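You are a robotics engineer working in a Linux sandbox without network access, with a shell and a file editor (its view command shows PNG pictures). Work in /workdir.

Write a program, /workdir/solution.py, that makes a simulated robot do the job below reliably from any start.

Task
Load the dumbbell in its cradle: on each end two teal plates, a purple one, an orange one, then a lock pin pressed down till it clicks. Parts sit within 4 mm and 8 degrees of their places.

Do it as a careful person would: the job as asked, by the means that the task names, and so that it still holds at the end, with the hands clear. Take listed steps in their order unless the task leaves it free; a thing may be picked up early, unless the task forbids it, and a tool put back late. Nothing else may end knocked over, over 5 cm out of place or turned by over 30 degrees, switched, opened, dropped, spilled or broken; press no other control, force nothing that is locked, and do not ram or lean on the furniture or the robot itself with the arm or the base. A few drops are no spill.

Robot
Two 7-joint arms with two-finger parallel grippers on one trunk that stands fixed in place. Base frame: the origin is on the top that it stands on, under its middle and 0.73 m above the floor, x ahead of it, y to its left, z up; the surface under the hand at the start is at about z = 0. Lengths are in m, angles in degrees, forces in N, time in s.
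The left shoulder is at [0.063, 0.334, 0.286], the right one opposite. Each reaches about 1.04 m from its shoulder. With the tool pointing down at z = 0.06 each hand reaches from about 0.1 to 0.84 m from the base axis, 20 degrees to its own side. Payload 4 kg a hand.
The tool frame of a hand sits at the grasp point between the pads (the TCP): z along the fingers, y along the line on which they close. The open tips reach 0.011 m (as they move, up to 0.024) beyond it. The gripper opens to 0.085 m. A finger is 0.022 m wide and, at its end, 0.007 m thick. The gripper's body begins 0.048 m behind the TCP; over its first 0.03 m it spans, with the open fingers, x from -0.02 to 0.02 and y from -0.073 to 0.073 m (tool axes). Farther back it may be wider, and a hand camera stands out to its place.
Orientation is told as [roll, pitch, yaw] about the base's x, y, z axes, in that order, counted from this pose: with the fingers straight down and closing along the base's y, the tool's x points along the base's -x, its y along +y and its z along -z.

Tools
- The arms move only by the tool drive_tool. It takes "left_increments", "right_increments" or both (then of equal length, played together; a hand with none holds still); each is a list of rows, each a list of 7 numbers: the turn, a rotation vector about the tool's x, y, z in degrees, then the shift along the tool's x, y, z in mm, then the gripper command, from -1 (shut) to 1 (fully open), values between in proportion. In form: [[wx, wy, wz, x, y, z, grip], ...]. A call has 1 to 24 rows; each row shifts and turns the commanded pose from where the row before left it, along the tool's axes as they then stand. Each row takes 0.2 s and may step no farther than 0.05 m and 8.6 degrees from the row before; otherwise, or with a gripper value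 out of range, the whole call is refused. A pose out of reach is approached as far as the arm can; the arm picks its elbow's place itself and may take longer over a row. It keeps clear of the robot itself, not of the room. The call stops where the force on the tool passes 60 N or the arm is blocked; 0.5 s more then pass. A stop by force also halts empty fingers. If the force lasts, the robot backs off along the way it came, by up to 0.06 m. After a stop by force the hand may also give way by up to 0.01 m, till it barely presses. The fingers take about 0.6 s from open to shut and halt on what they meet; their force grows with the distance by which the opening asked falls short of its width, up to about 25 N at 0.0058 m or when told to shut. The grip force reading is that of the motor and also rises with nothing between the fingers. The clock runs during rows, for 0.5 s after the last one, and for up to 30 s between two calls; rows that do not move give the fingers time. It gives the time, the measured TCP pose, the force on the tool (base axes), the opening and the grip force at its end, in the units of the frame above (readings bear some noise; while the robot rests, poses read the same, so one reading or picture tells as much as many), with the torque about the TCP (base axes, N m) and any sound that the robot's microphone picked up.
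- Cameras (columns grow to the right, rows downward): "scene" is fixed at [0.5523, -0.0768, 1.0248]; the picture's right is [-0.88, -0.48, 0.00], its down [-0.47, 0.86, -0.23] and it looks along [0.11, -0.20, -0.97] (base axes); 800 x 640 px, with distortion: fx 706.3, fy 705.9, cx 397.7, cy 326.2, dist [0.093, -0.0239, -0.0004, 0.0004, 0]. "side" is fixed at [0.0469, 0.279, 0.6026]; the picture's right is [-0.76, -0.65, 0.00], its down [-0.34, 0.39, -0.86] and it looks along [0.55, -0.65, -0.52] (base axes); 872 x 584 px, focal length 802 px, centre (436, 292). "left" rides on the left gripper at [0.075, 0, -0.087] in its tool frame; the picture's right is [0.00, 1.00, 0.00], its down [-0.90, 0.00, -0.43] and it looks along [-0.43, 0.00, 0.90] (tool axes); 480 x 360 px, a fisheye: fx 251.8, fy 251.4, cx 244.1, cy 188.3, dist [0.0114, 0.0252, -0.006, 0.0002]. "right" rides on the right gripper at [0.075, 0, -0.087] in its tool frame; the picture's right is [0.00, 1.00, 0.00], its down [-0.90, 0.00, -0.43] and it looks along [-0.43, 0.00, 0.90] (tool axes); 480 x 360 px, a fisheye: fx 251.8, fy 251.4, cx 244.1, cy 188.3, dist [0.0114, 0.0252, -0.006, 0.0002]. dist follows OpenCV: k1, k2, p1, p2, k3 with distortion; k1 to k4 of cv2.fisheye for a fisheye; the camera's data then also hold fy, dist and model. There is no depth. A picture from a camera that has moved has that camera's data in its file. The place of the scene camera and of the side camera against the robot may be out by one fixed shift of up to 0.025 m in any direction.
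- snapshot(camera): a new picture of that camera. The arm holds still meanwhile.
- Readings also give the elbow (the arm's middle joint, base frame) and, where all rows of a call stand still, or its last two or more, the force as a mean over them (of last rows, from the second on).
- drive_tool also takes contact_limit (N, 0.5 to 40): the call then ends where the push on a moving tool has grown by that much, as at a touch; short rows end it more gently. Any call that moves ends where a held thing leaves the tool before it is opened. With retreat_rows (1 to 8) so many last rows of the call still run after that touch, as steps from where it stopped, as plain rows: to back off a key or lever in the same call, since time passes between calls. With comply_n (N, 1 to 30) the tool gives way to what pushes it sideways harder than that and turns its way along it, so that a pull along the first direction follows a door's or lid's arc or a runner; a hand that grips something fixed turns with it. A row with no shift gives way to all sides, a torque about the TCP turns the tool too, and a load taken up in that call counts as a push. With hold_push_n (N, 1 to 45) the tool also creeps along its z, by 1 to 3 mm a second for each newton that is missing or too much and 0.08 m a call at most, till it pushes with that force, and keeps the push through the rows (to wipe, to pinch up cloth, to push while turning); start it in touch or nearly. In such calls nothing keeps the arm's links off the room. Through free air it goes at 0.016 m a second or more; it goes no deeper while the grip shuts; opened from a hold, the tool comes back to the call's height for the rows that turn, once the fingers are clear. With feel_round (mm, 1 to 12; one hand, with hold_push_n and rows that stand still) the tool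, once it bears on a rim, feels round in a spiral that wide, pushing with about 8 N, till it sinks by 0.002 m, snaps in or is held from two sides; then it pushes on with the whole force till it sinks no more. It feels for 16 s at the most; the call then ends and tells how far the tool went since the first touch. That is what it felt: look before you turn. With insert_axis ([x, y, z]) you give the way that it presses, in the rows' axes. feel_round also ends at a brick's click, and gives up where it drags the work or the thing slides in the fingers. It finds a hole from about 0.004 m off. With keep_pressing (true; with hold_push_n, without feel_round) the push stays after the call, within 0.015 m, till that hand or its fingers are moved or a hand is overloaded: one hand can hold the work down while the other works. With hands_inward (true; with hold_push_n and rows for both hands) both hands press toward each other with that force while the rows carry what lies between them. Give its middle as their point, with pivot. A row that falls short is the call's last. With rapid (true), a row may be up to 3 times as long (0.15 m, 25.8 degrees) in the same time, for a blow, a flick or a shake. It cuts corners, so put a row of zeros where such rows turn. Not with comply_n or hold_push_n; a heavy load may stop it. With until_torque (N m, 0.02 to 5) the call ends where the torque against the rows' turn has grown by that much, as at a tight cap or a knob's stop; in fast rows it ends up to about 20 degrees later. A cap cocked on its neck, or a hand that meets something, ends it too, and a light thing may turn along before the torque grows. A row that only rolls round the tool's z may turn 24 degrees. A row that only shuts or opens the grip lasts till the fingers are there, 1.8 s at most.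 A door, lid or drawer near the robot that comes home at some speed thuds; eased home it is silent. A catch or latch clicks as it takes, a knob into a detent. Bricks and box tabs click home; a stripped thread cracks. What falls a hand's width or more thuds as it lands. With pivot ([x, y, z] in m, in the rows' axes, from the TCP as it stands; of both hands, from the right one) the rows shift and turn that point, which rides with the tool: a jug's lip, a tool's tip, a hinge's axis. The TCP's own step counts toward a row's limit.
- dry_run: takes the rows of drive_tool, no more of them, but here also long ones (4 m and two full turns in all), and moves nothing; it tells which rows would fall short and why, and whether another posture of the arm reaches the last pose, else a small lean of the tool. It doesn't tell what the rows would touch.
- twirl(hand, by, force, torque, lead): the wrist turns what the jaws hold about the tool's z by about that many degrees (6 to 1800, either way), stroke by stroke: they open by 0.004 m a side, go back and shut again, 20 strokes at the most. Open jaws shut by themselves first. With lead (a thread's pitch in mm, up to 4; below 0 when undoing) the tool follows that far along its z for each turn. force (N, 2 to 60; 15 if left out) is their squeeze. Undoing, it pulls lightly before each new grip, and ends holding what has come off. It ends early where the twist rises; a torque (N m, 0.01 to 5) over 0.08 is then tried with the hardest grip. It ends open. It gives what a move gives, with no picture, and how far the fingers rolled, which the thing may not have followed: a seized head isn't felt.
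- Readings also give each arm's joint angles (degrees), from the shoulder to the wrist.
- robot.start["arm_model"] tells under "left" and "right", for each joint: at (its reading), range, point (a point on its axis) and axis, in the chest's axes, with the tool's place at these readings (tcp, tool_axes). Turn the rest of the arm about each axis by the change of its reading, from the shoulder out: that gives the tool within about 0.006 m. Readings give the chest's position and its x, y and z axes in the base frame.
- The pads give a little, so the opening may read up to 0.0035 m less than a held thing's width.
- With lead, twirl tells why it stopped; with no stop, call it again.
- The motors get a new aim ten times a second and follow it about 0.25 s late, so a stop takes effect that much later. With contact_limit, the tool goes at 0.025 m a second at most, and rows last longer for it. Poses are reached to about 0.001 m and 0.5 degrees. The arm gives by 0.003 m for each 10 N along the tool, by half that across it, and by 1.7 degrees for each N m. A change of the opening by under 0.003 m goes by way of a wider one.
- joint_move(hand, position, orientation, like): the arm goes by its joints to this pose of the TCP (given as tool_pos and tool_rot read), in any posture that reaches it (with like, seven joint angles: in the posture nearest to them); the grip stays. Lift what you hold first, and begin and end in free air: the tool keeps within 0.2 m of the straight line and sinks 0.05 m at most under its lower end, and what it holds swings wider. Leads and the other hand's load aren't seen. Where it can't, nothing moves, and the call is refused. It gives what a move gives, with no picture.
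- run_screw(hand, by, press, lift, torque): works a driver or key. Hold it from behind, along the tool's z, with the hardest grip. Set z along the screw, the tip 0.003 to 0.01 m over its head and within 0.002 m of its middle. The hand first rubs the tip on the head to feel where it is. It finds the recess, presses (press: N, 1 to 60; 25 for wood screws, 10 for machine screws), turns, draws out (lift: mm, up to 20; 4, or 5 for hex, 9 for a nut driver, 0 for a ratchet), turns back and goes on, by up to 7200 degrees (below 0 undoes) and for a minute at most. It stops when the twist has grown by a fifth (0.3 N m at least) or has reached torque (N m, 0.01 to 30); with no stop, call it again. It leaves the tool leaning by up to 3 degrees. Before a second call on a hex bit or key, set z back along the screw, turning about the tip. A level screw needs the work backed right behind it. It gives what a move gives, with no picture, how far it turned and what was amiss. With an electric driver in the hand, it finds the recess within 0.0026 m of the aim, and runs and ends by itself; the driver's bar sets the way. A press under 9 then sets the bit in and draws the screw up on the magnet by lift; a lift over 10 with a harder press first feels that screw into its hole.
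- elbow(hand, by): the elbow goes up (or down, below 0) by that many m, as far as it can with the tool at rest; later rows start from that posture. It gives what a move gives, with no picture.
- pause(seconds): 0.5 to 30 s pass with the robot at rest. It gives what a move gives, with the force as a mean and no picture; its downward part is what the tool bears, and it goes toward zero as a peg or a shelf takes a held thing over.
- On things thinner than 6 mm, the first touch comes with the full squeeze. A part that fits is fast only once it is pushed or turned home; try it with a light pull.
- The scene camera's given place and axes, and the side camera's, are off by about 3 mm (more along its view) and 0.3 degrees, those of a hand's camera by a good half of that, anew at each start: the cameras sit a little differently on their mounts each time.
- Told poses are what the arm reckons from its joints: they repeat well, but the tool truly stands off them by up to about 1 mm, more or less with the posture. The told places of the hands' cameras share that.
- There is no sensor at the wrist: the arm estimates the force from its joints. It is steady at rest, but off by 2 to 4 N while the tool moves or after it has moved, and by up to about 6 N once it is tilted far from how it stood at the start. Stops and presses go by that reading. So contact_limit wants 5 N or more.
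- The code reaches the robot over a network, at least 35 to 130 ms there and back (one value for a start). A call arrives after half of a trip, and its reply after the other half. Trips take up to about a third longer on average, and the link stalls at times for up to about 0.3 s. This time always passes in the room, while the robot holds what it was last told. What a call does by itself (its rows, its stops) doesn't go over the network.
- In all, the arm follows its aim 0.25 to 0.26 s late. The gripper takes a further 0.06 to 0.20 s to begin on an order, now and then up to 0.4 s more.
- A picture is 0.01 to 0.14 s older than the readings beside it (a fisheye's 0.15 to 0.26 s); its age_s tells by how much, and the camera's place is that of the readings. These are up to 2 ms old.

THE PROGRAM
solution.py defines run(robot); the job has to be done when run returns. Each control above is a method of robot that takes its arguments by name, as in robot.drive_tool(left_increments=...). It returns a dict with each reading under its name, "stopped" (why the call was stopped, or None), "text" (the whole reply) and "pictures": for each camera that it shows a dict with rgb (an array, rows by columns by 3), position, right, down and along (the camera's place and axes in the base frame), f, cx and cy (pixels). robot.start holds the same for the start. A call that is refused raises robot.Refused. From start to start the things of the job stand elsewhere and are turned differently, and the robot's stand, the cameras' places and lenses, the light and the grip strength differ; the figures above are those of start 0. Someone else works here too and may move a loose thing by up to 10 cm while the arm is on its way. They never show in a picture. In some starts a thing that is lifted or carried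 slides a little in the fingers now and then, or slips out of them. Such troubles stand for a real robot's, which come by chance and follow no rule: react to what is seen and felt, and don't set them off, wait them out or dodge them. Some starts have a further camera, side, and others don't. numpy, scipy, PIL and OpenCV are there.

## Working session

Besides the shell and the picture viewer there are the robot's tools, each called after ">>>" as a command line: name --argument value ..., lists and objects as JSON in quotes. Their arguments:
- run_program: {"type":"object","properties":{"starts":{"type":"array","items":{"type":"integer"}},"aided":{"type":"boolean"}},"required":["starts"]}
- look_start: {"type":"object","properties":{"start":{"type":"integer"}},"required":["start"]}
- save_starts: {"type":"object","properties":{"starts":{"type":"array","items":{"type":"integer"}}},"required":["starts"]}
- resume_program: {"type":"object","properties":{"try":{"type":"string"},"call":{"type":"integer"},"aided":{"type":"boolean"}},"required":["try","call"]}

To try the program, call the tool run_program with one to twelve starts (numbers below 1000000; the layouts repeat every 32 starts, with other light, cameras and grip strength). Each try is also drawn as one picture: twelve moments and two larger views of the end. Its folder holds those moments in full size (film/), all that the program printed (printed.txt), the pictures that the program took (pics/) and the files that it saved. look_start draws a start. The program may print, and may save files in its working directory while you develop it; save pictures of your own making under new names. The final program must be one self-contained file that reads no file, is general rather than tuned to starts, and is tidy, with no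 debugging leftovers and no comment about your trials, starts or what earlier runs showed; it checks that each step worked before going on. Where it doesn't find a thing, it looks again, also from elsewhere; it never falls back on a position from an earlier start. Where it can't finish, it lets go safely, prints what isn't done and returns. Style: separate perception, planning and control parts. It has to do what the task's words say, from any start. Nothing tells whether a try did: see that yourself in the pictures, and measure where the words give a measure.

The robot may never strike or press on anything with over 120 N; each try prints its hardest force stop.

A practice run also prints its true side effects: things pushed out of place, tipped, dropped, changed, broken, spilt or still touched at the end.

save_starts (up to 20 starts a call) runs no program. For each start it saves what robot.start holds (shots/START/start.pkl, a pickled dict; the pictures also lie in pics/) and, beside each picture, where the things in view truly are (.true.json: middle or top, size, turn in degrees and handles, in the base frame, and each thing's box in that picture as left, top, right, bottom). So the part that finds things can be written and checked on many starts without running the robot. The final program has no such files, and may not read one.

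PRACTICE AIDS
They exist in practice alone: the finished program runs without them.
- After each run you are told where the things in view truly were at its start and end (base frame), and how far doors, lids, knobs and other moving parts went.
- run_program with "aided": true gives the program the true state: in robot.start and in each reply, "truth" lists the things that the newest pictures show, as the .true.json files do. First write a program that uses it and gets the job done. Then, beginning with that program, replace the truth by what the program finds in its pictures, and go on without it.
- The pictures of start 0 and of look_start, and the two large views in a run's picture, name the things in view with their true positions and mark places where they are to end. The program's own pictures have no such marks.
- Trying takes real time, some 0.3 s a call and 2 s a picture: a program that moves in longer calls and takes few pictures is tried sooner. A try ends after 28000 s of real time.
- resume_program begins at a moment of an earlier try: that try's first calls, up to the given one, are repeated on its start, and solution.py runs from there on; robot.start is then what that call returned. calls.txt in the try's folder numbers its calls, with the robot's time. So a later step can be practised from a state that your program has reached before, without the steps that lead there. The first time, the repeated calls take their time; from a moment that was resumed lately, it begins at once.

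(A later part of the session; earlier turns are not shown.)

```bash
cd /workdir && cat src/45_scene.py src/47_dumbbell.py src/50_reach.py
```

```text
# ======================================================================================
# Perception, part 3: what is where on the bench
# ======================================================================================

# The things of the job in the order in which they are looked for: how many there are, and
# the least rating and the least agreement with the outline at which one counts as found.
KIT = {"cradle": (1, 0.6, 0.3), "rack": (2, 0.75, 0.3), "teal": (4, 0.4, 0.5), "purple": (2, 0.35, 0.5),
       "orange": (2, 0.3, 0.45), "bar": (1, 0.6, 0.33), "rest": (1, 0.4, 0.58), "pin": (2, 0.45, 0.5)}
LEAST_OUTLINE = 12


def darkness(views, others, centres, normals, step):
    """Summed over the views: how much darker each centre is than the surface a step to either side."""
    total = np.zeros(len(centres))
    for view in views:
        facing = np.clip(((unit(view.eye - centres) * normals).sum(1) - 0.3) / 0.4, 0, 1)
        seen = view.sees(centres, [*others, *view.blockers])
        left, middle, right = (View.sample(view.map("light"), view.project(centres + side * step))
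                               for side in (-1, 0, 1))
        total += seen * facing * (np.clip(np.minimum(left, right) - middle, -0.05, 0.6) - 0.04)
    return total


def hole_roll(bar, views, others):
    """The least turn about its axis that brings the bar's pin holes to where the views show them.

    None if they show no holes.
    """
    rolls = np.arange(-180, 180, 3.0)
    ups = np.array([turn(bar.axis, roll) @ bar.frame[:3, 2] for roll in rolls])
    dark = sum(darkness(views, others, bar.position + end * PIN_HOLE * bar.axis + SLEEVE_RADIUS * ups,
                        ups, 6 * MM * bar.axis) for end in ENDS)
    dark = ndimage.gaussian_filter1d(dark + np.roll(dark, len(rolls) // 2), 2, mode="wrap")
    return wrapped(rolls[dark.argmax()], 180) if dark.max() > 0.4 else None


def unevenness(bar, views, others):
    """How uneven the sides and the bottoms of the bar's blocks look.

    They are plain if the bar's frame is the right way up; if not, they show a chamfer or the lettering.
    """
    total = 0.0
    for view, end in itertools.product(views, ENDS):
        xs, side, bottom = end * np.linspace(36, 46, 8), np.linspace(-4, 12, 9), np.linspace(-4, 4, 7)
        for normal, face in ((Y, lattice(xs, [14], side)), (-Y, lattice(xs, [-14], side)),
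                             (-Z, lattice(xs, bottom, [-14]))):
            points = apply(bar.frame, face)
            facing = unit(view.eye - points.mean(0)) @ bar.frame[:3, :3] @ normal
            seen = view.sees(points, [*others, *view.blockers])
            if facing > 0.6 and seen.mean() > 0.7:
                light = View.sample(view.map("light"), view.project(points[seen]))
                total += np.minimum(np.abs(light - np.median(light)), 0.2).mean() - 0.04
    return total


def read_direction(rack, views):
    """Turns the rack's frame round if the hole in its block shows at the other end."""
    ends = apply(rack.frame, RACK_HOLE * [[1, 1, 1], [-1, 1, 1]])
    dark = darkness(views, [], ends, np.array([Z, Z]), 7 * MM * rack.frame[:3, 1])
    if dark[1] > dark[0] + 0.8:
        rack.frame = turned(rack.frame, Z, 180)


def pocket(rack, slot, colour):
    """The frame of a plate that stands in this slot of the rack."""
    return rack.frame @ pose([slot * MM, 0, RACK_FLOOR + PLATE_RADIUS[colour]])


def is_upright(pin):
    return angle_between(pin.axis, -Z) < 30


def mated(first, second):
    """Whether one of the two passes through the other, or lies in its notches."""
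    pair = {"plate" if thing.kind in PLATE_RADIUS else thing.kind: thing for thing in (first, second)}
    if pair.keys() == {"rack", "pin"}:
        return (angle_between(pair["pin"].axis, -Z) < 20
                and np.hypot(*(apply(pair["rack"].frame, RACK_HOLE) - pair["pin"].position)[:2]) < 7 * MM)
    return "bar" in pair and len(pair) == 2 and "rack" not in pair


def usual_leeway(thing, shift, angle):
    """The freedom of a thing whose height is known already."""
    if thing.kind in ("cradle", "rack", "rest"):
        return leeway([shift, shift, 0], [0, 0, angle])
    if thing.kind == "bar":
        return leeway([shift, shift, 0.3], [0, 0.3, angle], axes_along(thing.axis))
    return leeway([shift, shift, 0.3], [1, 1, angle])


def displace(things, frame):
    """Moves the things as one, so that the first comes into the frame."""
    motion = frame @ inverse(things[0].frame)
    for thing in things:
        thing.frame = motion @ thing.frame


class Scene:
    """The things found so far."""

    def __init__(self):
        self.things = []
        self.clicked = []               # the pins that were pressed home
        self.top_odds = {}              # for a bar: how much speaks for its frame being the right way up

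    def of(self, *kinds):
        return [thing for thing in self.things if thing.kind in kinds]

    def one(self, kind):
        return self.of(kind)[0]

    def without(self, *things):
        return [thing for thing in self.things if thing not in things]

    def missing(self):
        return [kind for kind, (count, _, _) in KIT.items() if len(self.of(kind)) < count]

    def confirm(self, thing, views, allowed=None, guesses=None, load=(), lenience=0.0):
        """Refits the thing, from its own frame or the best of some guesses; its load moves along.

        True if the views show it about there, False if they don't, None if it is out of their sight.
        """
        allowed = usual_leeway(thing, 3, 4) if allowed is None else allowed
        others, found = self.without(thing), []
        for frame in guesses or [thing.frame]:
            trial = thing.at(frame)
            fit([trial], views, [allowed], others)
            share, length = agreement(trial, views, others)
            if length >= LEAST_OUTLINE and share >= KIT[thing.kind][2] - lenience:
                found.append(((share - 0.25) * length, trial.frame))
        if not found:
            return None if agreement(thing, views, others)[1] < LEAST_OUTLINE else False
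        displace([thing, *load], max(found, key=lambda entry: entry[0])[1])
        return True

    def confirm_held(self, thing, tool, views):
        """Refits a thing that is in the fingers, where it may have slid down or swung."""
        axes = axes_from(tool[:3, 1], Z)
        sideways = 0.5 if thing.kind == "pin" else 1.5          # a pin is too small to show its distance
        guesses = [shifted(thing.frame, -slide * MM * axes[:, 1]) for slide in (0, 8, 16)]
        return self.confirm(thing, views, leeway([sideways, 6, 0.5], [0.5, 0.5, 5], axes), guesses, lenience=0.15)

    def examine_bar(self, views):
        """Refits the bar in all its freedoms. Returns whether it is clear by now where its top is."""
        bar = self.one("bar")
        others = self.without(bar)
        self.confirm(bar, views, leeway(4, [0, 3, 3], bar.frame[:3, :3]))
        roll = hole_roll(bar, views, others)
        if roll is None:
            return False
        bar.frame = turned(bar.frame, bar.axis, roll)
        both = [bar.at(turned(bar.frame, bar.axis, half)) for half in (0, 180)]
        for trial in both:
            fit([trial], views, [leeway(0.3, [10, 0, 0], trial.frame[:3, :3])], others, (4, 3, 2))
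        odds = self.top_odds.get(bar, 0) + unevenness(both[1], views, others) - unevenness(both[0], views, others)
        odds += Dumbbell(self).top_odds_by_height()
        bar.frame, self.top_odds[bar] = both[int(odds < 0)].frame, abs(odds)
        return abs(odds) > 0.25

    def _overlaps(self, thing, depth=3.5 * MM):
        """Whether the thing would stand in the bench or in another thing."""
        points = thing.skin
        for other in self.without(thing):
            distances = other.distances(points, MM)
            deep = (distances < -depth).any()
            wide = thing.kind != "pin" and (distances < -MM).sum() > len(points) / 12
            if (deep or wide) and not mated(thing, other):
                return True
            if other.kind == thing.kind and np.linalg.norm(other.position - thing.position) < 8 * MM:
                return True
        return points[:, 2].min() < -depth

    def _likely_places(self, kind):
        """Frames in which a thing of this kind would be at home."""
        racks, ends = self.of("rack"), list(itertools.product(self.of("bar"), ENDS))
        if kind == "pin":
            mouths = [apply(rack.frame, RACK_HOLE) for rack in racks]
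            mouths += [apply(bar.frame, pin_mouth(end)) + rise * MM * Z for bar, end in ends for rise in (0, 5)]
            return [pose(mouth + PIN_HEAD / 2 * Z, axes_along(-Z)) for mouth in mouths]
        if kind in PLATE_RADIUS:
            return ([pocket(rack, slot, kind) for rack in racks for slot in RACK_SLOTS]
                    + [bar.frame @ pose([end * along, 0, -PLATE_SAG]) for bar, end in ends
                       for along in np.arange(plate_place(0), BAR_END, 6 * MM)])
        if kind == "bar":
            return [shifted(cradle.frame, SEAT_HEIGHT * Z) for cradle in self.of("cradle")]
        return []

    def _fitted(self, kind, frame, views, at_home):
        """The thing fitted from this frame on, and how well it agrees with the views."""
        thing = make(kind, frame)
        if at_home or POSTURES[kind][2] is STANDING:
            allowed = usual_leeway(thing, 4, 4)
        else:
            allowed = leeway(5, [0, 4, 4], frame[:3, :3]) if kind == "bar" else leeway(5, 12)
        fit([thing], views, [allowed], self.things)
        if kind == "rack":
            read_direction(thing, views)
        if kind == "cradle" and thing.axis[0] < 0:
            thing.frame = turned(thing.frame, Z, 180)
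        share, length = agreement(thing, views, self.things)
        possible = length >= LEAST_OUTLINE and not self._overlaps(thing)
        return thing, share * possible, (share - 0.5) * length if possible else -np.inf

    def _pin_variants(self, frame, search):
        """The same head with its shaft pointing in the likeliest directions."""
        frames = np.array([pose(frame[:3, 3], axes) for axes in attitudes((0, 30, -90, 90), 360, 15)])
        chosen = []
        for variant in frames[np.argsort(-search.rate("pin", frames))]:
            if (len(chosen) < 6 and all(angle_between(variant[:3, 0], other[:3, 0]) > 35 for other in chosen)
                    and not self._overlaps(make("pin", variant), 7 * MM)):
                chosen.append(variant)
        return chosen or [frame]

    def _find(self, kind, views, search):
        count, least_rating, least_share = KIT[kind]
        for at_home in (True, False):
            wanted = count - len(self.of(kind))
            if not wanted:
                return
            if at_home:
                offers = [(frame, search.rate(kind, frame[None])[0]) for frame in self._likely_places(kind)]
            else:
                offers = [(frame, rating) for frame, rating in search.candidates(kind, 12)
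                          if kind == "pin" or not self._overlaps(make(kind, frame), 7 * MM)][:wanted + 3]
            found = []
            for frame, rating in offers:
                if rating >= least_rating:
                    frames = self._pin_variants(frame, search) if kind == "pin" and not at_home else [frame]
                    thing, share, _ = max((self._fitted(kind, variant, views, at_home) for variant in frames),
                                          key=lambda result: result[2])
                    found.append((share + rating / 2, share, thing))
            for _, share, thing in sorted(found, key=lambda entry: -entry[0]):
                if len(self.of(kind)) < count and share >= least_share and not self._overlaps(thing):
                    self.things.append(thing)
                    search.add(thing)

    def calibrate(self, views):
        """Corrects the camera's place by the things whose heights are known."""
        known = self.of("cradle", "rack") + [plate for plate in self.of(*PLATE_RADIUS) if self.rack_of(plate)]
        fit(known, views, [usual_leeway(thing, 3, 2) for thing in known], self.things, (5, 3, 2), leeway(2, 0.2))

    def rack_of(self, thing):
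        """The rack in whose pocket or block the thing stands, if any."""
        for rack in self.of("rack"):
            homes = ([apply(rack.frame, RACK_HOLE) + PIN_HEAD / 2 * Z] if thing.kind == "pin" else
                     [pocket(rack, slot, thing.kind)[:3, 3] for slot in RACK_SLOTS])
            if np.linalg.norm(homes - thing.position, axis=1).min() < 8 * MM:
                return rack
        return None

    def riders(self, rack):
        """The plates and pins that the rack carries."""
        return [thing for thing in self.of("pin", *PLATE_RADIUS)
                if (np.abs(apply(inverse(rack.frame), thing.position)) < rack.shape.high)[:2].all()]

    def update(self, views, low, high):
        """Drops the things that the views contradict, and looks for the missing ones in an area."""
        first = not self.things
        gone, fixed = [], self.of("cradle")
        if self.of("bar") and (dumbbell := Dumbbell(self)).seated:
            fixed += [dumbbell.bar, *dumbbell.parts()]
            gone += dumbbell.refit(views, dumbbell.outer_parts())
        gone += [thing for thing in self.without(*fixed) if self.confirm(thing, views) is False]
        self.things = self.without(*gone)
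        if not self.missing():
            return
        search = Search(views, low, high)
        for thing in self.things:
            search.add(thing)
        for kind in KIT:
            self._find(kind, views, search)
            if first and self.things and kind in ("cradle", "teal", "orange"):
                self.calibrate(views)
class Dumbbell:
    """How far the dumbbell is put together, read from the scene."""

    def __init__(self, scene):
        self.scene, self.cradle, self.bar = scene, scene.one("cradle"), scene.one("bar")
        self.offset = apply(inverse(self.cradle.frame), self.bar.position) - SEAT_HEIGHT * Z
        self.roll = angle_between(self.bar.frame[:3, 2], Z)
        self.in_cradle = (np.abs(self.offset) < 12 * MM).all() and abs(self.bar.axis @ self.cradle.axis) > 0.99
        self.seated = self.in_cradle and self.roll < 8 and (np.abs(self.offset) < 3.5 * MM).all()

    def top_odds_by_height(self):
        """The notches take the bar only with its top up; upside down it stays high on them."""
        if not self.in_cradle or abs(wrapped(self.roll, 180)) > 10 or 3 * MM < self.offset[2] < 6.5 * MM:
            return 0
        return 10 if (self.offset[2] < 5 * MM) == (self.roll < 90) else -10

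    def _local(self, thing):
        return apply(inverse(self.bar.frame), thing.position)

    def plates(self, end):
        """The plates on this end, from the collar outwards."""
        places = {plate: self._local(plate) * [end, 1, 1] for plate in self.scene.of(*PLATE_RADIUS)}
        return sorted((plate for plate, (x, y, z) in places.items() if 0 < x < BAR_END and np.hypot(y, z) < 8 * MM),
                      key=lambda plate: places[plate][0])

    def in_order(self, end):
        colours = tuple(plate.kind for plate in self.plates(end))
        return colours == LOADING_ORDER[:len(colours)]

    def looseness(self, end):
        """How far the outermost plate stands off its place."""
        plates = self.plates(end)
        return end * self._local(plates[-1])[0] - plate_place(len(plates) - 1) if plates else 0.0

    def is_tight(self, end):
        return self.looseness(end) < 2 * MM

    def _pin_offset(self, pin, end):
        return self._local(pin) - pin_mouth(end) - PIN_HEAD / 2 * Z

    def pin(self, end):
        """The pin that stands in this end's hole, if any."""
        return next((pin for pin in self.scene.of("pin") if is_upright(pin)
                     and (np.abs(self._pin_offset(pin, end)) < [5 * MM, 5 * MM, PIN_SHAFT]).all()), None)

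    def pin_rise(self, end):
        return self._pin_offset(self.pin(end), end)[2]

    def is_locked(self, end):
        return self.pin(end) in self.scene.clicked and self.pin_rise(end) < 2.5 * MM

    def parts(self):
        return [part for end in ENDS for part in (*self.plates(end), self.pin(end)) if part]

    def square_up(self):
        """Gives a seated bar the pose that the notches leave it, and centres the notches on it."""
        if self.seated:
            self.cradle.frame = self.cradle.frame @ pose([0, self.offset[1], 0])
            if self.bar.axis @ self.cradle.axis < 0:
                self.bar.frame = turned(self.bar.frame, Z, 180)
            displace([self.bar, *self.parts()], self._seat())

    def _seat(self):
        seat = self.cradle.frame @ pose([self.offset[0], 0, SEAT_HEIGHT])
        return seat if seat[:3, 0] @ self.bar.axis > 0 else turned(seat, Z, 180)

    def outer_parts(self):
        """The parts that show well: the pins, and the last plate on each end."""
        return [part for end in ENDS for part in (*self.plates(end)[-1:], self.pin(end)) if part]

    def refit(self, views, parts):
        """Refits the seated bar and some parts on it. Returns those that the views contradict."""
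        axes = self.bar.frame[:3, :3]
        verdicts = [self.scene.confirm(self.bar, views, leeway([1.5, 0.4, 0], 0, axes), [self._seat()], self.parts())]
        for part in parts:
            along, _, height = self._local(part)
            if part.kind == "pin":
                guess = pose([np.sign(along) * PIN_HOLE, 0, height], axes_along(-Z))
                allowed = leeway([0.2, 0.2, 1], [1, 1, 0], axes)
            else:
                guess, allowed = pose([along, 0, -PLATE_SAG]), leeway([2, 0.1, 0], [0, 0.5, 0.5], axes)
            verdicts.append(self.scene.confirm(part, views, allowed, [self.bar.frame @ guess]))
        return [thing for thing, verdict in zip([self.bar, *parts], verdicts) if verdict is False]
# ======================================================================================
# Planning, part 1: what the arm can reach
# ======================================================================================

DOWN = np.diag([-1.0, 1.0, -1.0])
FULL_OPENING = 0.085
CAMERA_PLACE = np.array([0.075, 0.0, -0.087])
CAMERA_SIGHT = unit([-0.43, 0.0, 0.90])


def downward(yaw, lean=(0, 0, 0)):
    """Tool axes: fingers down at this yaw, then leant by a rotation vector (degrees)."""
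    return Rotation.from_rotvec(lean, degrees=True).as_matrix() @ turn(Z, yaw) @ DOWN


def lean_of(tool):
    return angle_between(-Z, tool[..., :3, 2])


def viewpoint(target, axes, distance):
    """The tool pose from which the hand's camera has the target in the middle of its picture."""
    return pose(target - axes @ (CAMERA_PLACE + distance * CAMERA_SIGHT), axes)


class Reach:
    """The arm as a shoulder, an elbow that is up and a wrist."""

    def __init__(self, start, hand):
        model = start["arm_model"][hand]
        chest = pose(start["chest position"], np.array(start["chest axes"]).T)
        joints = apply(chest, model["point"])
        self.shoulder = np.r_[joints[0, :2], joints[1, 2]]
        self.upper = np.linalg.norm(joints[3] - joints[1])
        self.fore = np.linalg.norm(joints[5] - joints[3])
        self.hand = np.linalg.norm(apply(chest, model["tcp"]) - joints[5])
        self.limits = np.abs(model["range"]).max(1)
        self.longest = self.upper + self.fore - 9 * MM

    def span(self, tool):
        """From the shoulder to the wrist."""
        return tool[..., :3, 3] - self.hand * tool[..., :3, 2] - self.shoulder

    def effort(self, tools):
        """How awkward each pose is: about 0 with the fingers down at middle range, infinite out of reach."""
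        span = self.span(tools)
        length, outward = np.linalg.norm(span, axis=-1, keepdims=True), unit(span)
        cosine = np.clip((self.upper ** 2 + length ** 2 - self.fore ** 2) / (2 * self.upper * length), -1, 1)
        upper = self.upper * (cosine * outward + np.sqrt(1 - cosine ** 2) * unit(Z - outward[..., 2:] * outward))
        fore, fingers, length = span - upper, tools[..., :3, 2], length[..., 0]
        roll = np.maximum(*(angle_between(np.cross(a, b), tools[..., :3, 1]) for a, b in ((fingers, fore), (span, Z))))
        allowed = ((length < self.longest) & (angle_between(upper, fore) < self.limits[3] - 8)
                   & (angle_between(fore, fingers) < self.limits[5] - 4) & (roll < self.limits[6] - 30))
        effort = ((lean_of(tools) / 25) ** 2 + (np.maximum(length - self.longest + 0.04, 0) / 0.02) ** 2
                  + np.maximum(0.35 - length, 0) / 0.03 + (roll / 130) ** 8 - 0.2 * tools[..., 1, 0])
        return np.where(allowed, effort, np.inf)

    def allows(self, tools):
        return np.isfinite(self.effort(np.asarray(tools))).all()

    def within(self, tool):
        """The pose, leant as little as it takes to bring it into reach."""
        span = self.span(tool)
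        way = np.sign(np.linalg.norm(span) - 0.7 * self.longest)
        leant = (turned(tool, np.cross(span, Z), way * lean) for lean in range(40))
        return next(filter(self.allows, leant), tool)

    def backed(self, tool, distance):
        """The pose drawn back along the fingers."""
        return self.within(shifted(tool, -distance * tool[:3, 2]))

    def _lean_and_yaw(self, tool):
        """The inverse of `downward`, with the yaw counted within the last joint's range."""
        lean = unit(np.cross(-Z, tool[:3, 2])) * lean_of(tool)
        level = Rotation.from_rotvec(-lean, degrees=True).as_matrix() @ tool[:3, :3] @ DOWN
        middle = bearing(self.span(tool)) + 180
        return lean, middle + wrapped(bearing(level[:, 0]) - middle)

    def path(self, waypoints, step, swing=8.0):
        """Poses along straight lines, close enough to be rows; the wrist never rolls past its end."""
        poses = []
        for start, end in zip(waypoints, waypoints[1:]):
            (lean0, yaw0), (lean1, yaw1) = self._lean_and_yaw(start), self._lean_and_yaw(end)
            if abs(wrapped(yaw1 - yaw0)) < 20:
                yaw1 = yaw0 + wrapped(yaw1 - yaw0)
            shift = end[:3, 3] - start[:3, 3]
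            angle = abs(yaw1 - yaw0) + np.linalg.norm(lean1 - lean0)
            count = int(np.ceil(max(np.linalg.norm(shift) / step, angle / swing, 1e-9)))
            poses += [pose(start[:3, 3] + share * shift,
                           downward(yaw0 + share * (yaw1 - yaw0), lean0 + share * (lean1 - lean0)))
                      for share in np.arange(1, count + 1) / count]
        return poses
```

```bash
cd /workdir && cat src/52_grasps.py src/54_planner.py src/56_agenda.py
```

```text
# ======================================================================================
# Planning, part 2: how things are gripped and where they go
# ======================================================================================

# stance: the tool in the thing's frame as it lies; hold: the same once the pads have closed.
Grasp = namedtuple("Grasp", "stance hold width opening cost")

FINGER_HALF_WIDTH = 11 * MM
RELEASE_PLAY = 7 * MM
CHORD_OFFSET = 14.5 * MM


def pinches(thing, centre, closing, approach, width, seats, cost=0.0, settled=None):
    """Grasps whose pads close along one direction while the fingers point along another.

    A seat is: how far (mm) the pads' middle stands beside the centre, how far their tips reach
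    past it, and a cost. `settled` is the frame into which the closing pads tip the thing.
    """
    settled = thing.frame if settled is None else settled
    for (side, depth, seat_cost), flip in itertools.product(seats, (1, -1)):
        axes = axes_from(approach, flip * closing)
        tool = pose(centre + axes @ [flip * side * MM, 0, depth * MM - finger_reach(width)], axes)
        stance, hold = inverse(thing.frame) @ tool, inverse(settled) @ tool
        swing = 2 * np.linalg.norm(stance[:3, 3] - hold[:3, 3])
        for play, play_cost in ((15 * MM, 0), (9 * MM, 1)):
            yield Grasp(stance, hold, width, min(width + play + swing, FULL_OPENING), cost + seat_cost + play_cost)


def corner_pinches(thing, closing, lean, width, places):
    """Grasps from above, leant about the closing direction, that bring a corner of the pads low.

    A place is: how far (mm) that corner lies under the thing's middle, how far ahead of it, and a cost.
    """
    up = unit(Z - closing[2] * closing)
    sine, cosine = np.sin(np.radians(lean)), np.cos(np.radians(lean))
    corner = np.sign(lean) * FINGER_HALF_WIDTH / MM
    seats = [(dip * sine - corner - ahead * cosine, dip * cosine + ahead * sine, cost) for dip, ahead, cost in places]
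    return pinches(thing, thing.position, closing, sine * np.cross(closing, up) - cosine * up, width, seats)


def face_grasps(plate):
    """By the faces, clear of the bore. A plate can be tipped a little in its pocket to reach it."""
    radius = PLATE_RADIUS[plate.kind]
    seats = [(0, -14.5, 0)] + [(0, overlap - radius / MM, 4) for overlap in (17, 11) if radius / MM - overlap > 17]
    for tip in (0, -5, 5):
        settled = turned(plate.frame, np.cross(Z, plate.axis), tip, plate.position - radius * Z)
        axis = settled[:3, 0]
        for spin in range(-50, 51, 10):
            yield from pinches(plate, settled[:3, 3], axis, turn(axis, spin) @ -axes_along(axis)[:, 2],
                               PLATE_THICKNESS[plate.kind], seats, abs(tip) / 2, settled)


def rim_grasps(plate):
    """Across the rim. A plate that is wider than the hand opens is taken across a chord."""
    radius, half = PLATE_RADIUS[plate.kind], PLATE_THICKNESS[plate.kind] / MM / 2
    flat = abs(plate.axis[2]) > 0.95
    level = unit(np.cross(axes_along(plate.axis)[:, 2] if flat else Z, plate.axis))
    for closing in (turn(plate.axis, spin) @ level for spin in (range(0, 360, 15) if flat else (0, 180))):
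        if 2 * radius < FULL_OPENING:
            dips = [(half - 2.7, 9), (half - 1.4, 8)] if flat else [(9, 8)]
            for lean in (0, 25, 35, 45):
                yield from corner_pinches(plate, closing, lean, 2 * radius, [(dip, 0, cost) for dip, cost in dips])
        elif flat:
            yield from corner_pinches(plate, closing, 25, 2 * np.sqrt(radius ** 2 - CHORD_OFFSET ** 2),
                                      [(half - 1.4, CHORD_OFFSET / MM + 4, 8)])


def plate_grasps(plate):
    return itertools.chain(face_grasps(plate) if abs(plate.axis[2]) < 0.85 else (), rim_grasps(plate))


def bar_grasps(bar):
    """By the handle, from any side of it, or else by one of the square blocks."""
    seats = [(side, depth, cost + abs(side) / 9) for side in (0, -9, 9, -18, 18)
             for depth, cost in ((16, 0), (11, 0.5), (7.5, 1.5), (5, 3))]
    for spin in range(-65, 66, 5):
        _, across, up = (turn(bar.axis, spin) @ axes_along(bar.axis)).T
        yield from pinches(bar, bar.position, across, -up, 2 * HANDLE_RADIUS, seats)
    for end, quarter in itertools.product(ENDS, range(4)):
        _, across, up = (turn(bar.axis, 90 * quarter) @ bar.frame[:3, :3]).T
        if up[2] > 0.8:
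            yield from pinches(bar, bar.position + end * 35 * MM * bar.axis, across, -up, BAR_BLOCK, [(0, 9, 6)])


def pin_grasps(pin):
    """An upright pin by its head; a lying one lengthwise, or by its head with the corners of the pads."""
    if is_upright(pin):
        seats = [(side, depth, cost) for side in (-4.5, 4.5) for depth, cost in ((11, 0), (5.5, 0.5))]
        for yaw, lean in itertools.product(range(0, 180, 15), (0, -15, 15)):
            closing = turn(pin.axis, yaw) @ pin.frame[:3, 1]
            yield from pinches(pin, pin.position, closing, turn(closing, lean) @ pin.axis, 2 * PIN_RADIUS, seats)
        return
    down = -axes_along(pin.axis)[:, 2]
    for middle, width, depth, cost in ((PIN_SHAFT / 2, PIN_HEAD + PIN_SHAFT, 6, 2), (0, PIN_HEAD, -4, 5)):
        yield from pinches(pin, pin.position + middle * pin.axis, pin.axis, down, width,
                           [(side, depth, cost + abs(side) / 5) for side in (0, -5, 5, -8, 8)])
    for roll, lean in itertools.product((0, -15, 15, -30, 30), (-15, 0, 15, 30, 40, 50)):
        closing = turn(pin.axis, roll) @ axes_along(pin.axis)[:, 1]
        places = [(dip, ahead, 6 - dip + abs(ahead) / 3 + abs(roll) / 15) for dip in (6, 3.5) for ahead in (0, -4, 4)]
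        yield from corner_pinches(pin, closing, lean, 2 * PIN_RADIUS, places)


def rack_grasps(rack):
    """By the block at its end."""
    for lean in (0, -15, 15, -30, 30):
        yield from pinches(rack, apply(rack.frame, RACK_HOLE) - 12 * MM * Z, rack.frame[:3, 1],
                           turn(rack.frame[:3, 1], lean) @ -Z, RACK_BLOCK, [(0, 9, 0), (0, 3, 1)])


def grasps_for(thing):
    return {"bar": bar_grasps, "pin": pin_grasps, "rack": rack_grasps}.get(thing.kind, plate_grasps)(thing)


class Berth:
    """Where a thing goes: the seats that will do, and the way in, in the frame of a host.

    lead: how far before its seat the thing is lined up; slack: how far short of its seat it may be
    let go; force: the push at which the way in counts as blocked.
    """

    def __init__(self, host, seats, inward, lead, slack, force):
        self.host, self.seats, self.inward = host, np.array(seats), np.asarray(inward, float)
        self.lead, self.slack, self.force = lead, slack, force

    def frame(self, seat, short=0.0):
        return self.host.frame @ shifted(seat, -short * self.inward)

    def resting(self, seat, short):
        """Where a thing comes to rest that is let go short of its seat."""
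        if self.host.kind != "bar":
            return self.frame(seat)
        return shifted(self.frame(seat, short), -PLATE_SAG * abs(self.inward[0]) * Z)


def spun(position, directions, step):
    """Frames at a position with x along each direction, at all spins about it."""
    return [pose(position, turn(direction, spin) @ axes_along(direction))
            for direction in directions for spin in range(0, 360, step)]


def cradle_berth(cradle, rolls=(0,)):
    """The cradle's notches. A bar that is rolled sits higher in them."""
    rise = 7 * MM if any(rolls) else 0
    seats = [pose((SEAT_HEIGHT + rise) * Z, turn(Z, yaw) @ turn(X, roll)) for yaw in (0, 180) for roll in rolls]
    return Berth(cradle, seats, -Z, 28 * MM, 10 * MM - rise / 2, 8)


def sleeve_berth(bar, end, index):
    middle, thickness = plate_place(index), PLATE_THICKNESS[LOADING_ORDER[index]]
    room = BAR_END - middle
    return Berth(bar, spun(end * middle * X, (X, -X), 10), -end * X,
                 room + thickness / 2 + 9 * MM, room - thickness / 2 - 3 * MM, 15)


def hole_berth(host, mouth, slack):
    return Berth(host, spun(mouth + PIN_HEAD / 2 * Z, [-Z], 15), -Z, PIN_SHAFT + 8 * MM, slack, 8)


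def bench_berth(seats):
    return Berth(BENCH, seats, -Z, 25 * MM, 4 * MM, 8)
# ======================================================================================
# Planning, part 3: motions that keep clear of everything
# ======================================================================================

Placement = namedtuple("Placement", "berth seat short")
Transfer = namedtuple("Transfer", "thing grasp placement")
Haul = namedtuple("Haul", "rack grasp goal")
# A push from start to end, which should take the thing to its home.
Stroke = namedtuple("Stroke", "thing home opening start end force")

HOVER, RETREAT, LIFT, HEADROOM = 70 * MM, 60 * MM, 30 * MM, 12 * MM
TRAVEL_MARGIN = 16 * MM
STEEPEST_LEAN = 66
STRADDLE_OPENING = 28 * MM
SHOVE_OVERRUN, SHOVE_FORCE = 2 * MM, 18
PRESS_OVERRUN, PRESS_FORCE = 12 * MM, 35

# The room behind the cradle in which the leaflet leans, in the cradle's frame.
BACKDROP = Shape([prism((-420, 420), [(-42, 0), (-217, 270), (-400, 270), (-400, 0)])])


@functools.lru_cache(maxsize=None)
def hand_skin(gap_mm):
    return np.vstack([gripper_shape(gap_mm).skin, WRIST.skin])


class Planner:
    """Plans among a set of things. Close work keeps the margin; chance varies the choices."""

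    def __init__(self, reach, things, margin, chance=lambda: 0.0):
        self.reach, self.things, self.margin, self.chance = reach, list(things), margin, chance
        backdrops = [Thing("backdrop", BACKDROP, thing.frame) for thing in things if thing.kind == "cradle"]
        self.obstacles = {obstacle: obstacle.bounds for obstacle in (BENCH, *backdrops, *things)}

    def supposing(self, gone=(), added=()):
        things = [thing for thing in self.things if thing not in gone]
        return Planner(self.reach, [*things, *added], self.margin, self.chance)

    def _touched(self, points, margin, ignored=()):
        """The obstacles that come nearer to the points than the margin."""
        coordinates = np.ascontiguousarray(points.T)
        for obstacle, (low, high) in self.obstacles.items():
            if obstacle not in ignored:
                near = np.ones(len(points), bool)
                for values, least, most in zip(coordinates, low - margin, high + margin):
                    near &= (values > least) & (values < most)
                if near.any() and obstacle.clearance(points[near], margin + MM) < margin:
                    yield obstacle

    def _sweeps(self, skin, frames, margin, ignored=()):
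        """Whether the points keep the margin in all the frames."""
        return not any(any(self._touched(apply(frame, skin), margin, ignored)) for frame in frames)

    def _passes(self, opening, *waypoints, ignored=()):
        """Whether the hand can go straight from pose to pose in close work."""
        tools = [waypoints[0], *self.reach.path(waypoints, 10 * MM)]
        return self.reach.allows(waypoints) and self._sweeps(hand_skin(round(opening / MM)), tools, self.margin, ignored)

    def route(self, start, end, opening, load=None):
        """Waypoints up, across and down, as low as is safe. The load is a thing in the tool frame."""
        skin = hand_skin(round(opening / MM))
        skin = skin if load is None else np.vstack([skin, load.skin])
        beside = [list(self._touched(apply(tool, skin), MM)) for tool in (start, end)]
        for height in np.arange(max(start[2, 3], end[2, 3]), 0.42, 15 * MM):
            ends = [self.reach.within(shifted(tool, (height - tool[2, 3]) * Z)) for tool in (start, end)]
            across = [ends[0], *map(self.reach.within, self.reach.path(ends, 40 * MM))]
            margin = np.clip(np.linalg.norm(ends[1][:3, 3] - ends[0][:3, 3]) / 2, MM, TRAVEL_MARGIN)
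            if self.reach.allows(across[1:]) and self._sweeps(skin, [*ends, *self.reach.path(across, 20 * MM)], margin):
                legs = [self.reach.path(leg, 10 * MM) for leg in ((start, ends[0]), (end, ends[1]))]
                if all(self._sweeps(skin, leg, MM, near) for leg, near in zip(legs, beside)):
                    return [*across, end]
        return None

    def can_grip(self, thing, grasp):
        tool = thing.frame @ grasp.stance
        return (self._passes(grasp.width, tool, ignored=[thing]) and self._passes(grasp.opening, tool)
                and self._passes(grasp.opening, tool, self.reach.backed(tool, HOVER)))

    def lifted(self, tool):
        return self.reach.within(shifted(tool, LIFT * Z))

    def _is_vacant(self, thing, berth, seat):
        """Whether the thing itself can slide into the seat."""
        frames = [berth.frame(seat, short) for short in np.arange(3 * MM, berth.lead + 5 * MM, 5 * MM)]
        others = [obstacle for obstacle in self.obstacles if obstacle.kind in ("backdrop", berth.host.kind)]
        return self._sweeps(thing.shape.skin, frames, 0, [thing, *others])

    def placement(self, thing, grasp, berth, seat):
        """How far the hand can take the thing into the seat and still let go; None if not far enough."""
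        def tool(short):
            return berth.frame(seat, short) @ grasp.hold

        opening = min(grasp.width + RELEASE_PLAY, FULL_OPENING)
        if not self._passes(grasp.width, tool(berth.slack), tool(berth.lead), ignored=[thing]):
            return None
        for short in np.arange(0, berth.slack + MM / 2, MM):
            if self._passes(opening, tool(short), ignored=[thing]):
                clear = self._passes(opening, tool(short), self.reach.backed(tool(short), RETREAT), ignored=[thing])
                return Placement(berth, seat, short) if clear else None
        return None

    def transfer(self, thing, berth):
        """The easiest way to take the thing to the berth, or None."""
        if not self._is_vacant(thing, berth, berth.seats[0]):
            return None
        grasps = list(grasps_for(thing))
        stances, holds = (np.array(frames) for frames in zip(*(grasp[:2] for grasp in grasps)))
        places = berth.host.frame @ berth.seats @ holds[:, None]
        lined_up = pose(-berth.lead * berth.host.frame[:3, :3] @ berth.inward) @ places
        costs = self.reach.effort(thing.frame @ stances) + [grasp.cost + self.chance() for grasp in grasps]
        costs = costs[:, None] + np.maximum(self.reach.effort(places), self.reach.effort(lined_up))
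        costs[lean_of(places) > STEEPEST_LEAN] = np.inf
        gripped = set()
        while np.isfinite(costs.min()):
            chosen, seat = np.unravel_index(costs.argmin(), costs.shape)
            grasp = grasps[chosen]
            if chosen not in gripped and not self.can_grip(thing, grasp):
                costs[chosen] = np.inf
                continue
            gripped.add(chosen)
            placement = self.placement(thing, grasp, berth, berth.seats[seat])
            if placement and self.carry(thing, grasp, self.lifted(thing.frame @ grasp.stance), placement):
                return Transfer(thing, grasp, placement)
            costs[(np.abs(places - places[chosen, seat]) < [0.03, 0.03, 0.03, 3 * MM]).all((2, 3))] = np.inf
        return None

    def carry(self, thing, grasp, start, placement):
        """The route of a held thing to a little above where it is lined up."""
        berth = placement.berth
        end = self.reach.within(shifted(berth.frame(placement.seat, berth.lead) @ grasp.hold, HEADROOM * Z))
        return self.supposing([thing]).route(start, end, grasp.width, thing.at(inverse(grasp.hold)))

    def haul(self, rack, riders, goal):
        """Slides a rack, with what stands in it, straight to the goal."""
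        shift = goal[:3, 3] - rack.position
        frames = [pose(share * shift) for share in np.linspace(0, 1, 13)[1:]]
        points = np.vstack([thing.skin for thing in (rack, *riders)])
        if not self._sweeps(points, frames, self.margin, [BENCH, rack, *riders]):
            return None
        for grasp in sorted(grasps_for(rack), key=lambda g: g.cost + self.reach.effort(rack.frame @ g.stance)):
            start, end = rack.frame @ grasp.stance, goal @ grasp.stance
            if (self.can_grip(rack, grasp)
                    and self._passes(grasp.opening, start, end, self.reach.backed(end, RETREAT),
                                     ignored=[rack, *riders])):
                return Haul(rack, grasp, goal)
        return None

    def _clearest(self, pairs, opening, ignored):
        """The easiest of some straight strokes that the hand can make."""
        for start, end in sorted(pairs, key=lambda pair: self.reach.effort(pair[0]) + self.chance()):
            if self._passes(opening, self.reach.backed(start, HOVER), start, end, ignored=ignored):
                return start, end
        return None

    def shove(self, dumbbell, end):
        """Pushes the plates of one end home with the sides of the fingers, astride the sleeve.

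        A bar that stands out to this end is pushed on till it is in the middle of the cradle.
        """
        bar, plates = dumbbell.bar, dumbbell.plates(end)
        home, loose = plate_place(len(plates) - 1), dumbbell.looseness(end)
        behind = PLATE_THICKNESS[plates[-1].kind] / 2 + FINGER_HALF_WIDTH
        pairs = []
        for spin, flip in itertools.product(range(-40, 41, 10), (1, -1)):
            axes = turn(X, spin) @ axes_from(-Z, flip * Y)
            pairs.append([bar.frame @ pose(axes @ [0, 0, 7 * MM - finger_reach(STRADDLE_OPENING)]
                                           + end * (middle + behind) * X, axes)
                          for middle in (home + max(loose, 0) + 9 * MM, home)])
        stroke = self._clearest(pairs, STRADDLE_OPENING, plates)
        overrun = SHOVE_OVERRUN + np.clip(end * dumbbell.offset[0], 0, 3 * MM)
        return stroke and Stroke(plates[-1], shifted(plates[-1].frame, -end * loose * bar.axis), STRADDLE_OPENING,
                                 stroke[0], shifted(stroke[1], -end * overrun * bar.axis), SHOVE_FORCE)

    def press(self, dumbbell, end):
        """Presses a pin down with the tips of the shut fingers, clear of the plates."""
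        bar, pin, rise = dumbbell.bar, dumbbell.pin(end), dumbbell.pin_rise(end)
        top = pin_mouth(end) + PIN_HEAD * Z + end * 4.5 * MM * X
        pairs = []
        for spin, flip in itertools.product((0, -8, 8, -16, 16), (1, -1)):
            axes = turn(X, spin) @ axes_from(-Z, flip * Y)
            pairs.append([bar.frame @ pose(top + above * Z - finger_reach(0) * axes[:, 2], axes)
                          for above in (max(rise, 5 * MM) + 8 * MM, 0)])
        stroke = self._clearest(pairs, 0.0, [pin])
        return stroke and Stroke(pin, shifted(pin.frame, -rise * Z), 0.0,
                                 stroke[0], shifted(stroke[1], -PRESS_OVERRUN * Z), PRESS_FORCE)

    def vantage(self, target, yaw, slant, distance):
        """A clear pose from which the camera looks at the target, slanted towards its own side."""
        for less, farther in itertools.product((0, 8, 16, 24), (0, 0.04, 0.08)):
            axes = downward(yaw)
            axes = turn(axes[:, 1], angle_between(Z, CAMERA_SIGHT) - slant + less) @ axes
            for lean in range(0, 45, 5):
                outward = turn(np.cross(target - self.reach.shoulder, Z), lean)
                tool = viewpoint(target, outward @ axes, distance + farther)
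                if self.reach.allows(tool):
                    if self._sweeps(hand_skin(round(FULL_OPENING / MM)), [tool], TRAVEL_MARGIN):
                        return tool
                    break
        return None
# ======================================================================================
# Planning, part 4: what to do next
# ======================================================================================

MARGINS = (2.5 * MM, 1.2 * MM, 0.0)


class Agenda:
    """Chooses the next step from the state of the scene."""

    def __init__(self, reach, scene):
        self.reach, self.scene = reach, scene
        self.rack_homes = []
        self.steps_taken = self.setbacks = 0
        self._random = np.random.default_rng(0)

    def planner(self, margin=MARGINS[0]):
        return Planner(self.reach, self.scene.things, margin, lambda: min(self.setbacks, 3) * self._random.random())

    def next_step(self):
        """The first step that can be done, with as wide a margin as possible; None if there is none."""
        self.steps_taken += 1
        steps = (step for margin in MARGINS for step in self._options(self.planner(margin)))
        return next(filter(None, steps), None)

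    def note_haul(self, rack):
        """Remembers where a rack stood before it was first hauled."""
        if all(rack is not self._rack_from(home) for home in self.rack_homes):
            self.rack_homes.append(rack.frame)

    def undone(self):
        """What is still to do, in words."""
        if not (self.scene.of("cradle") and self.scene.of("bar")):
            return ["the bar or its cradle was not found, so nothing could be checked"]
        dumbbell = Dumbbell(self.scene)
        left = [] if dumbbell.seated else ["the bar is not seated in the cradle"]
        for end, name in ENDS.items():
            left += [f"the {name} end lacks its {colour} plate"
                     for colour in LOADING_ORDER[len(dumbbell.plates(end)):]]
            if not dumbbell.in_order(end) or not dumbbell.is_tight(end):
                left.append(f"the plates on the {name} end are not in their places")
            if not dumbbell.is_locked(end):
                left.append(f"the {name} end is not locked")
        return left + ["a rack is not back in its place" for _ in self._strayed_racks()]

    def _options(self, planner):
        dumbbell = Dumbbell(self.scene)
        if not all(map(dumbbell.in_order, ENDS)):
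            return
        for end in ENDS:
            if not dumbbell.is_tight(end):
                yield planner.shove(dumbbell, end)
                return
        loose_pins = [pin for pin in self.scene.of("pin") if pin not in map(dumbbell.pin, ENDS)]
        fewest = min(len(dumbbell.plates(end)) for end in ENDS)
        if fewest < len(LOADING_ORDER):
            for pin in loose_pins:
                if (np.abs(apply(inverse(dumbbell.cradle.frame), pin.position)[:2]) < (0.165, 0.075)).all():
                    yield from self._parking(planner, pin)
            if dumbbell.seated:
                yield from self._clearing_for(self._loading, planner, loose_pins)
            else:
                yield from self._clearing_for(self._seating, planner, loose_pins)
            return
        for end in ENDS:
            if dumbbell.pin(end) and not dumbbell.is_locked(end):
                yield planner.press(dumbbell, end)
                return
        for end, pin in itertools.product(ENDS, loose_pins):
            if not dumbbell.pin(end) and is_upright(pin):
                yield planner.transfer(pin, hole_berth(dumbbell.bar, pin_mouth(end), 9 * MM))
        for pin in loose_pins:
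            yield from self._parking(planner, pin)
        for rack, home in self._strayed_racks():
            yield planner.haul(rack, self.scene.riders(rack), home)

    def _clearing_for(self, options, planner, pins):
        """The options; failing those, the parking of a pin that stands in their way."""
        yield from options(planner)
        for gone in (*([pin] for pin in pins), pins):
            if any(options(planner.supposing(gone))):
                for pin in gone:
                    yield from self._parking(planner, pin)

    def _seating(self, planner):
        """The bar into the cradle: a quarter turn at a time if it is rolled, by way of a freer place if hemmed in."""
        dumbbell = Dumbbell(self.scene)
        bar, berths = dumbbell.bar, [cradle_berth(dumbbell.cradle)]
        if dumbbell.roll > (100 if dumbbell.in_cradle else 30):
            berths.append(cradle_berth(dumbbell.cradle, (-90, 90)))
        for berth in berths:
            yield planner.transfer(bar, berth)
        for along, up in itertools.product(np.array([30, -30, 50, -50]) * MM, np.array([0, 4, 8]) * MM):
            moved = bar.at(shifted(bar.frame, along * bar.axis + up * Z))
            aside = planner.transfer(bar, bench_berth([moved.frame]))
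            if aside and any(planner.supposing([bar], [moved]).transfer(moved, berth) for berth in berths):
                yield aside

    def _loading(self, planner):
        """The next plate onto the lighter end; if it cannot go there at once, it is first put handier."""
        dumbbell = Dumbbell(self.scene)
        end = min(ENDS, key=lambda end: len(dumbbell.plates(end)))
        index = len(dumbbell.plates(end))
        berth = sleeve_berth(dumbbell.bar, end, index)
        entry = berth.frame(berth.seats[0], berth.lead)[:3, 3]
        plates = sorted((plate for plate in self.scene.of(LOADING_ORDER[index]) if plate not in dumbbell.parts()),
                        key=lambda plate: np.linalg.norm(plate.position - entry))
        for plate in plates:
            yield planner.transfer(plate, berth)
            if not self.scene.rack_of(plate):
                yield from self._standing_up(planner, plate, berth)
        for plate in plates:
            if self.scene.rack_of(plate):
                yield from self._fetching(planner, self.scene.rack_of(plate), plate, berth)

    def _standing_up(self, planner, plate, berth):
        """A plate that fell badly is stood on its rim at a free spot, from where it can go to the berth."""
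        for spot in self._free_spots(plate, PLATE_RADIUS[plate.kind]):
            stood = [plate.at(pose(spot, turn(Z, yaw))) for yaw in range(0, 180, 30)]
            ways = [side * trial.axis for trial in stood for side in (1, -1)
                    if planner.supposing([plate], [trial]).transfer(trial, berth)]
            if ways:
                yield planner.transfer(plate, bench_berth(spun(spot, ways, 15)))

    def _fetching(self, planner, rack, plate, berth):
        """Hauls of a rack, shortest first, after which the plate is well within reach."""
        riders = self.scene.riders(rack)
        nearer = rack.axis * np.sign(rack.axis @ (self.reach.shoulder - rack.position))
        for spare, distance, skew in itertools.product((12 * MM, 3 * MM), np.arange(20, 131, 10) * MM, (0, -20, 20)):
            way = turn(Z, skew) @ nearer
            short = planner.supposing([rack, *riders], [thing.at(shifted(thing.frame, (distance - spare) * way))
                                                        for thing in (rack, *riders) if thing is not plate])
            moved = plate.at(shifted(plate.frame, (distance - spare) * way))
            if short.supposing(added=[moved]).transfer(moved, berth):
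                yield planner.haul(rack, riders, shifted(rack.frame, distance * way))

    def _parking(self, planner, pin):
        """The pin into the block of a rack; if it lies badly for that, to a free spot first."""
        if self.scene.rack_of(pin) or not any(planner.can_grip(pin, grasp) for grasp in grasps_for(pin)):
            return
        racks = [rack for rack in self.scene.of("rack")
                 if all(thing.kind != "pin" for thing in self.scene.riders(rack))]
        berths = [hole_berth(rack, RACK_HOLE, 15 * MM)
                  for rack in sorted(racks, key=lambda rack: np.linalg.norm(rack.position - self.reach.shoulder))]
        for berth in berths:
            yield planner.transfer(pin, berth)
        if not is_upright(pin):
            spot = self._free_spots(pin, PIN_RADIUS)[0]
            ways = [heading(degrees) for degrees in range(0, 360, 45)]
            for way in sorted(ways, key=lambda way: angle_between(way, pin.axis)):
                laid = pin.at(pose(spot, axes_along(way)))
                if any(planner.supposing([pin], [laid]).transfer(laid, berth) for berth in berths):
                    yield planner.transfer(pin, bench_berth(spun(spot, [way], 15)))

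    def _free_spots(self, thing, height):
        """A few places over the bench, beside the cradle, that have much room round them."""
        spots = apply(self.scene.one("cradle").frame,
                      lattice((*range(-260, -179, 20), 180, 200), range(0, 121, 20), [height / MM]))
        room = [min(other.clearance(spot[None], 70 * MM) for other in self.scene.without(thing)) for spot in spots]
        chosen = []
        for spot in spots[np.argsort(0.02 * np.linalg.norm(spots - thing.position, axis=1) - room)]:
            if all(np.linalg.norm(spot - other) > 55 * MM for other in (thing.position, *chosen)):
                chosen.append(spot)
        return chosen[:3]

    def _rack_from(self, home):
        return min(self.scene.of("rack"), key=lambda rack: np.linalg.norm(rack.position - home[:3, 3]))

    def _strayed_racks(self):
        """The racks that were hauled away, each with the frame that it came from."""
        for home in self.rack_homes:
            rack = self._rack_from(home)
            if np.linalg.norm(rack.position - home[:3, 3]) > 12 * MM:
                yield rack, pose(home[:3, 3], rack.frame[:3, :3])
```

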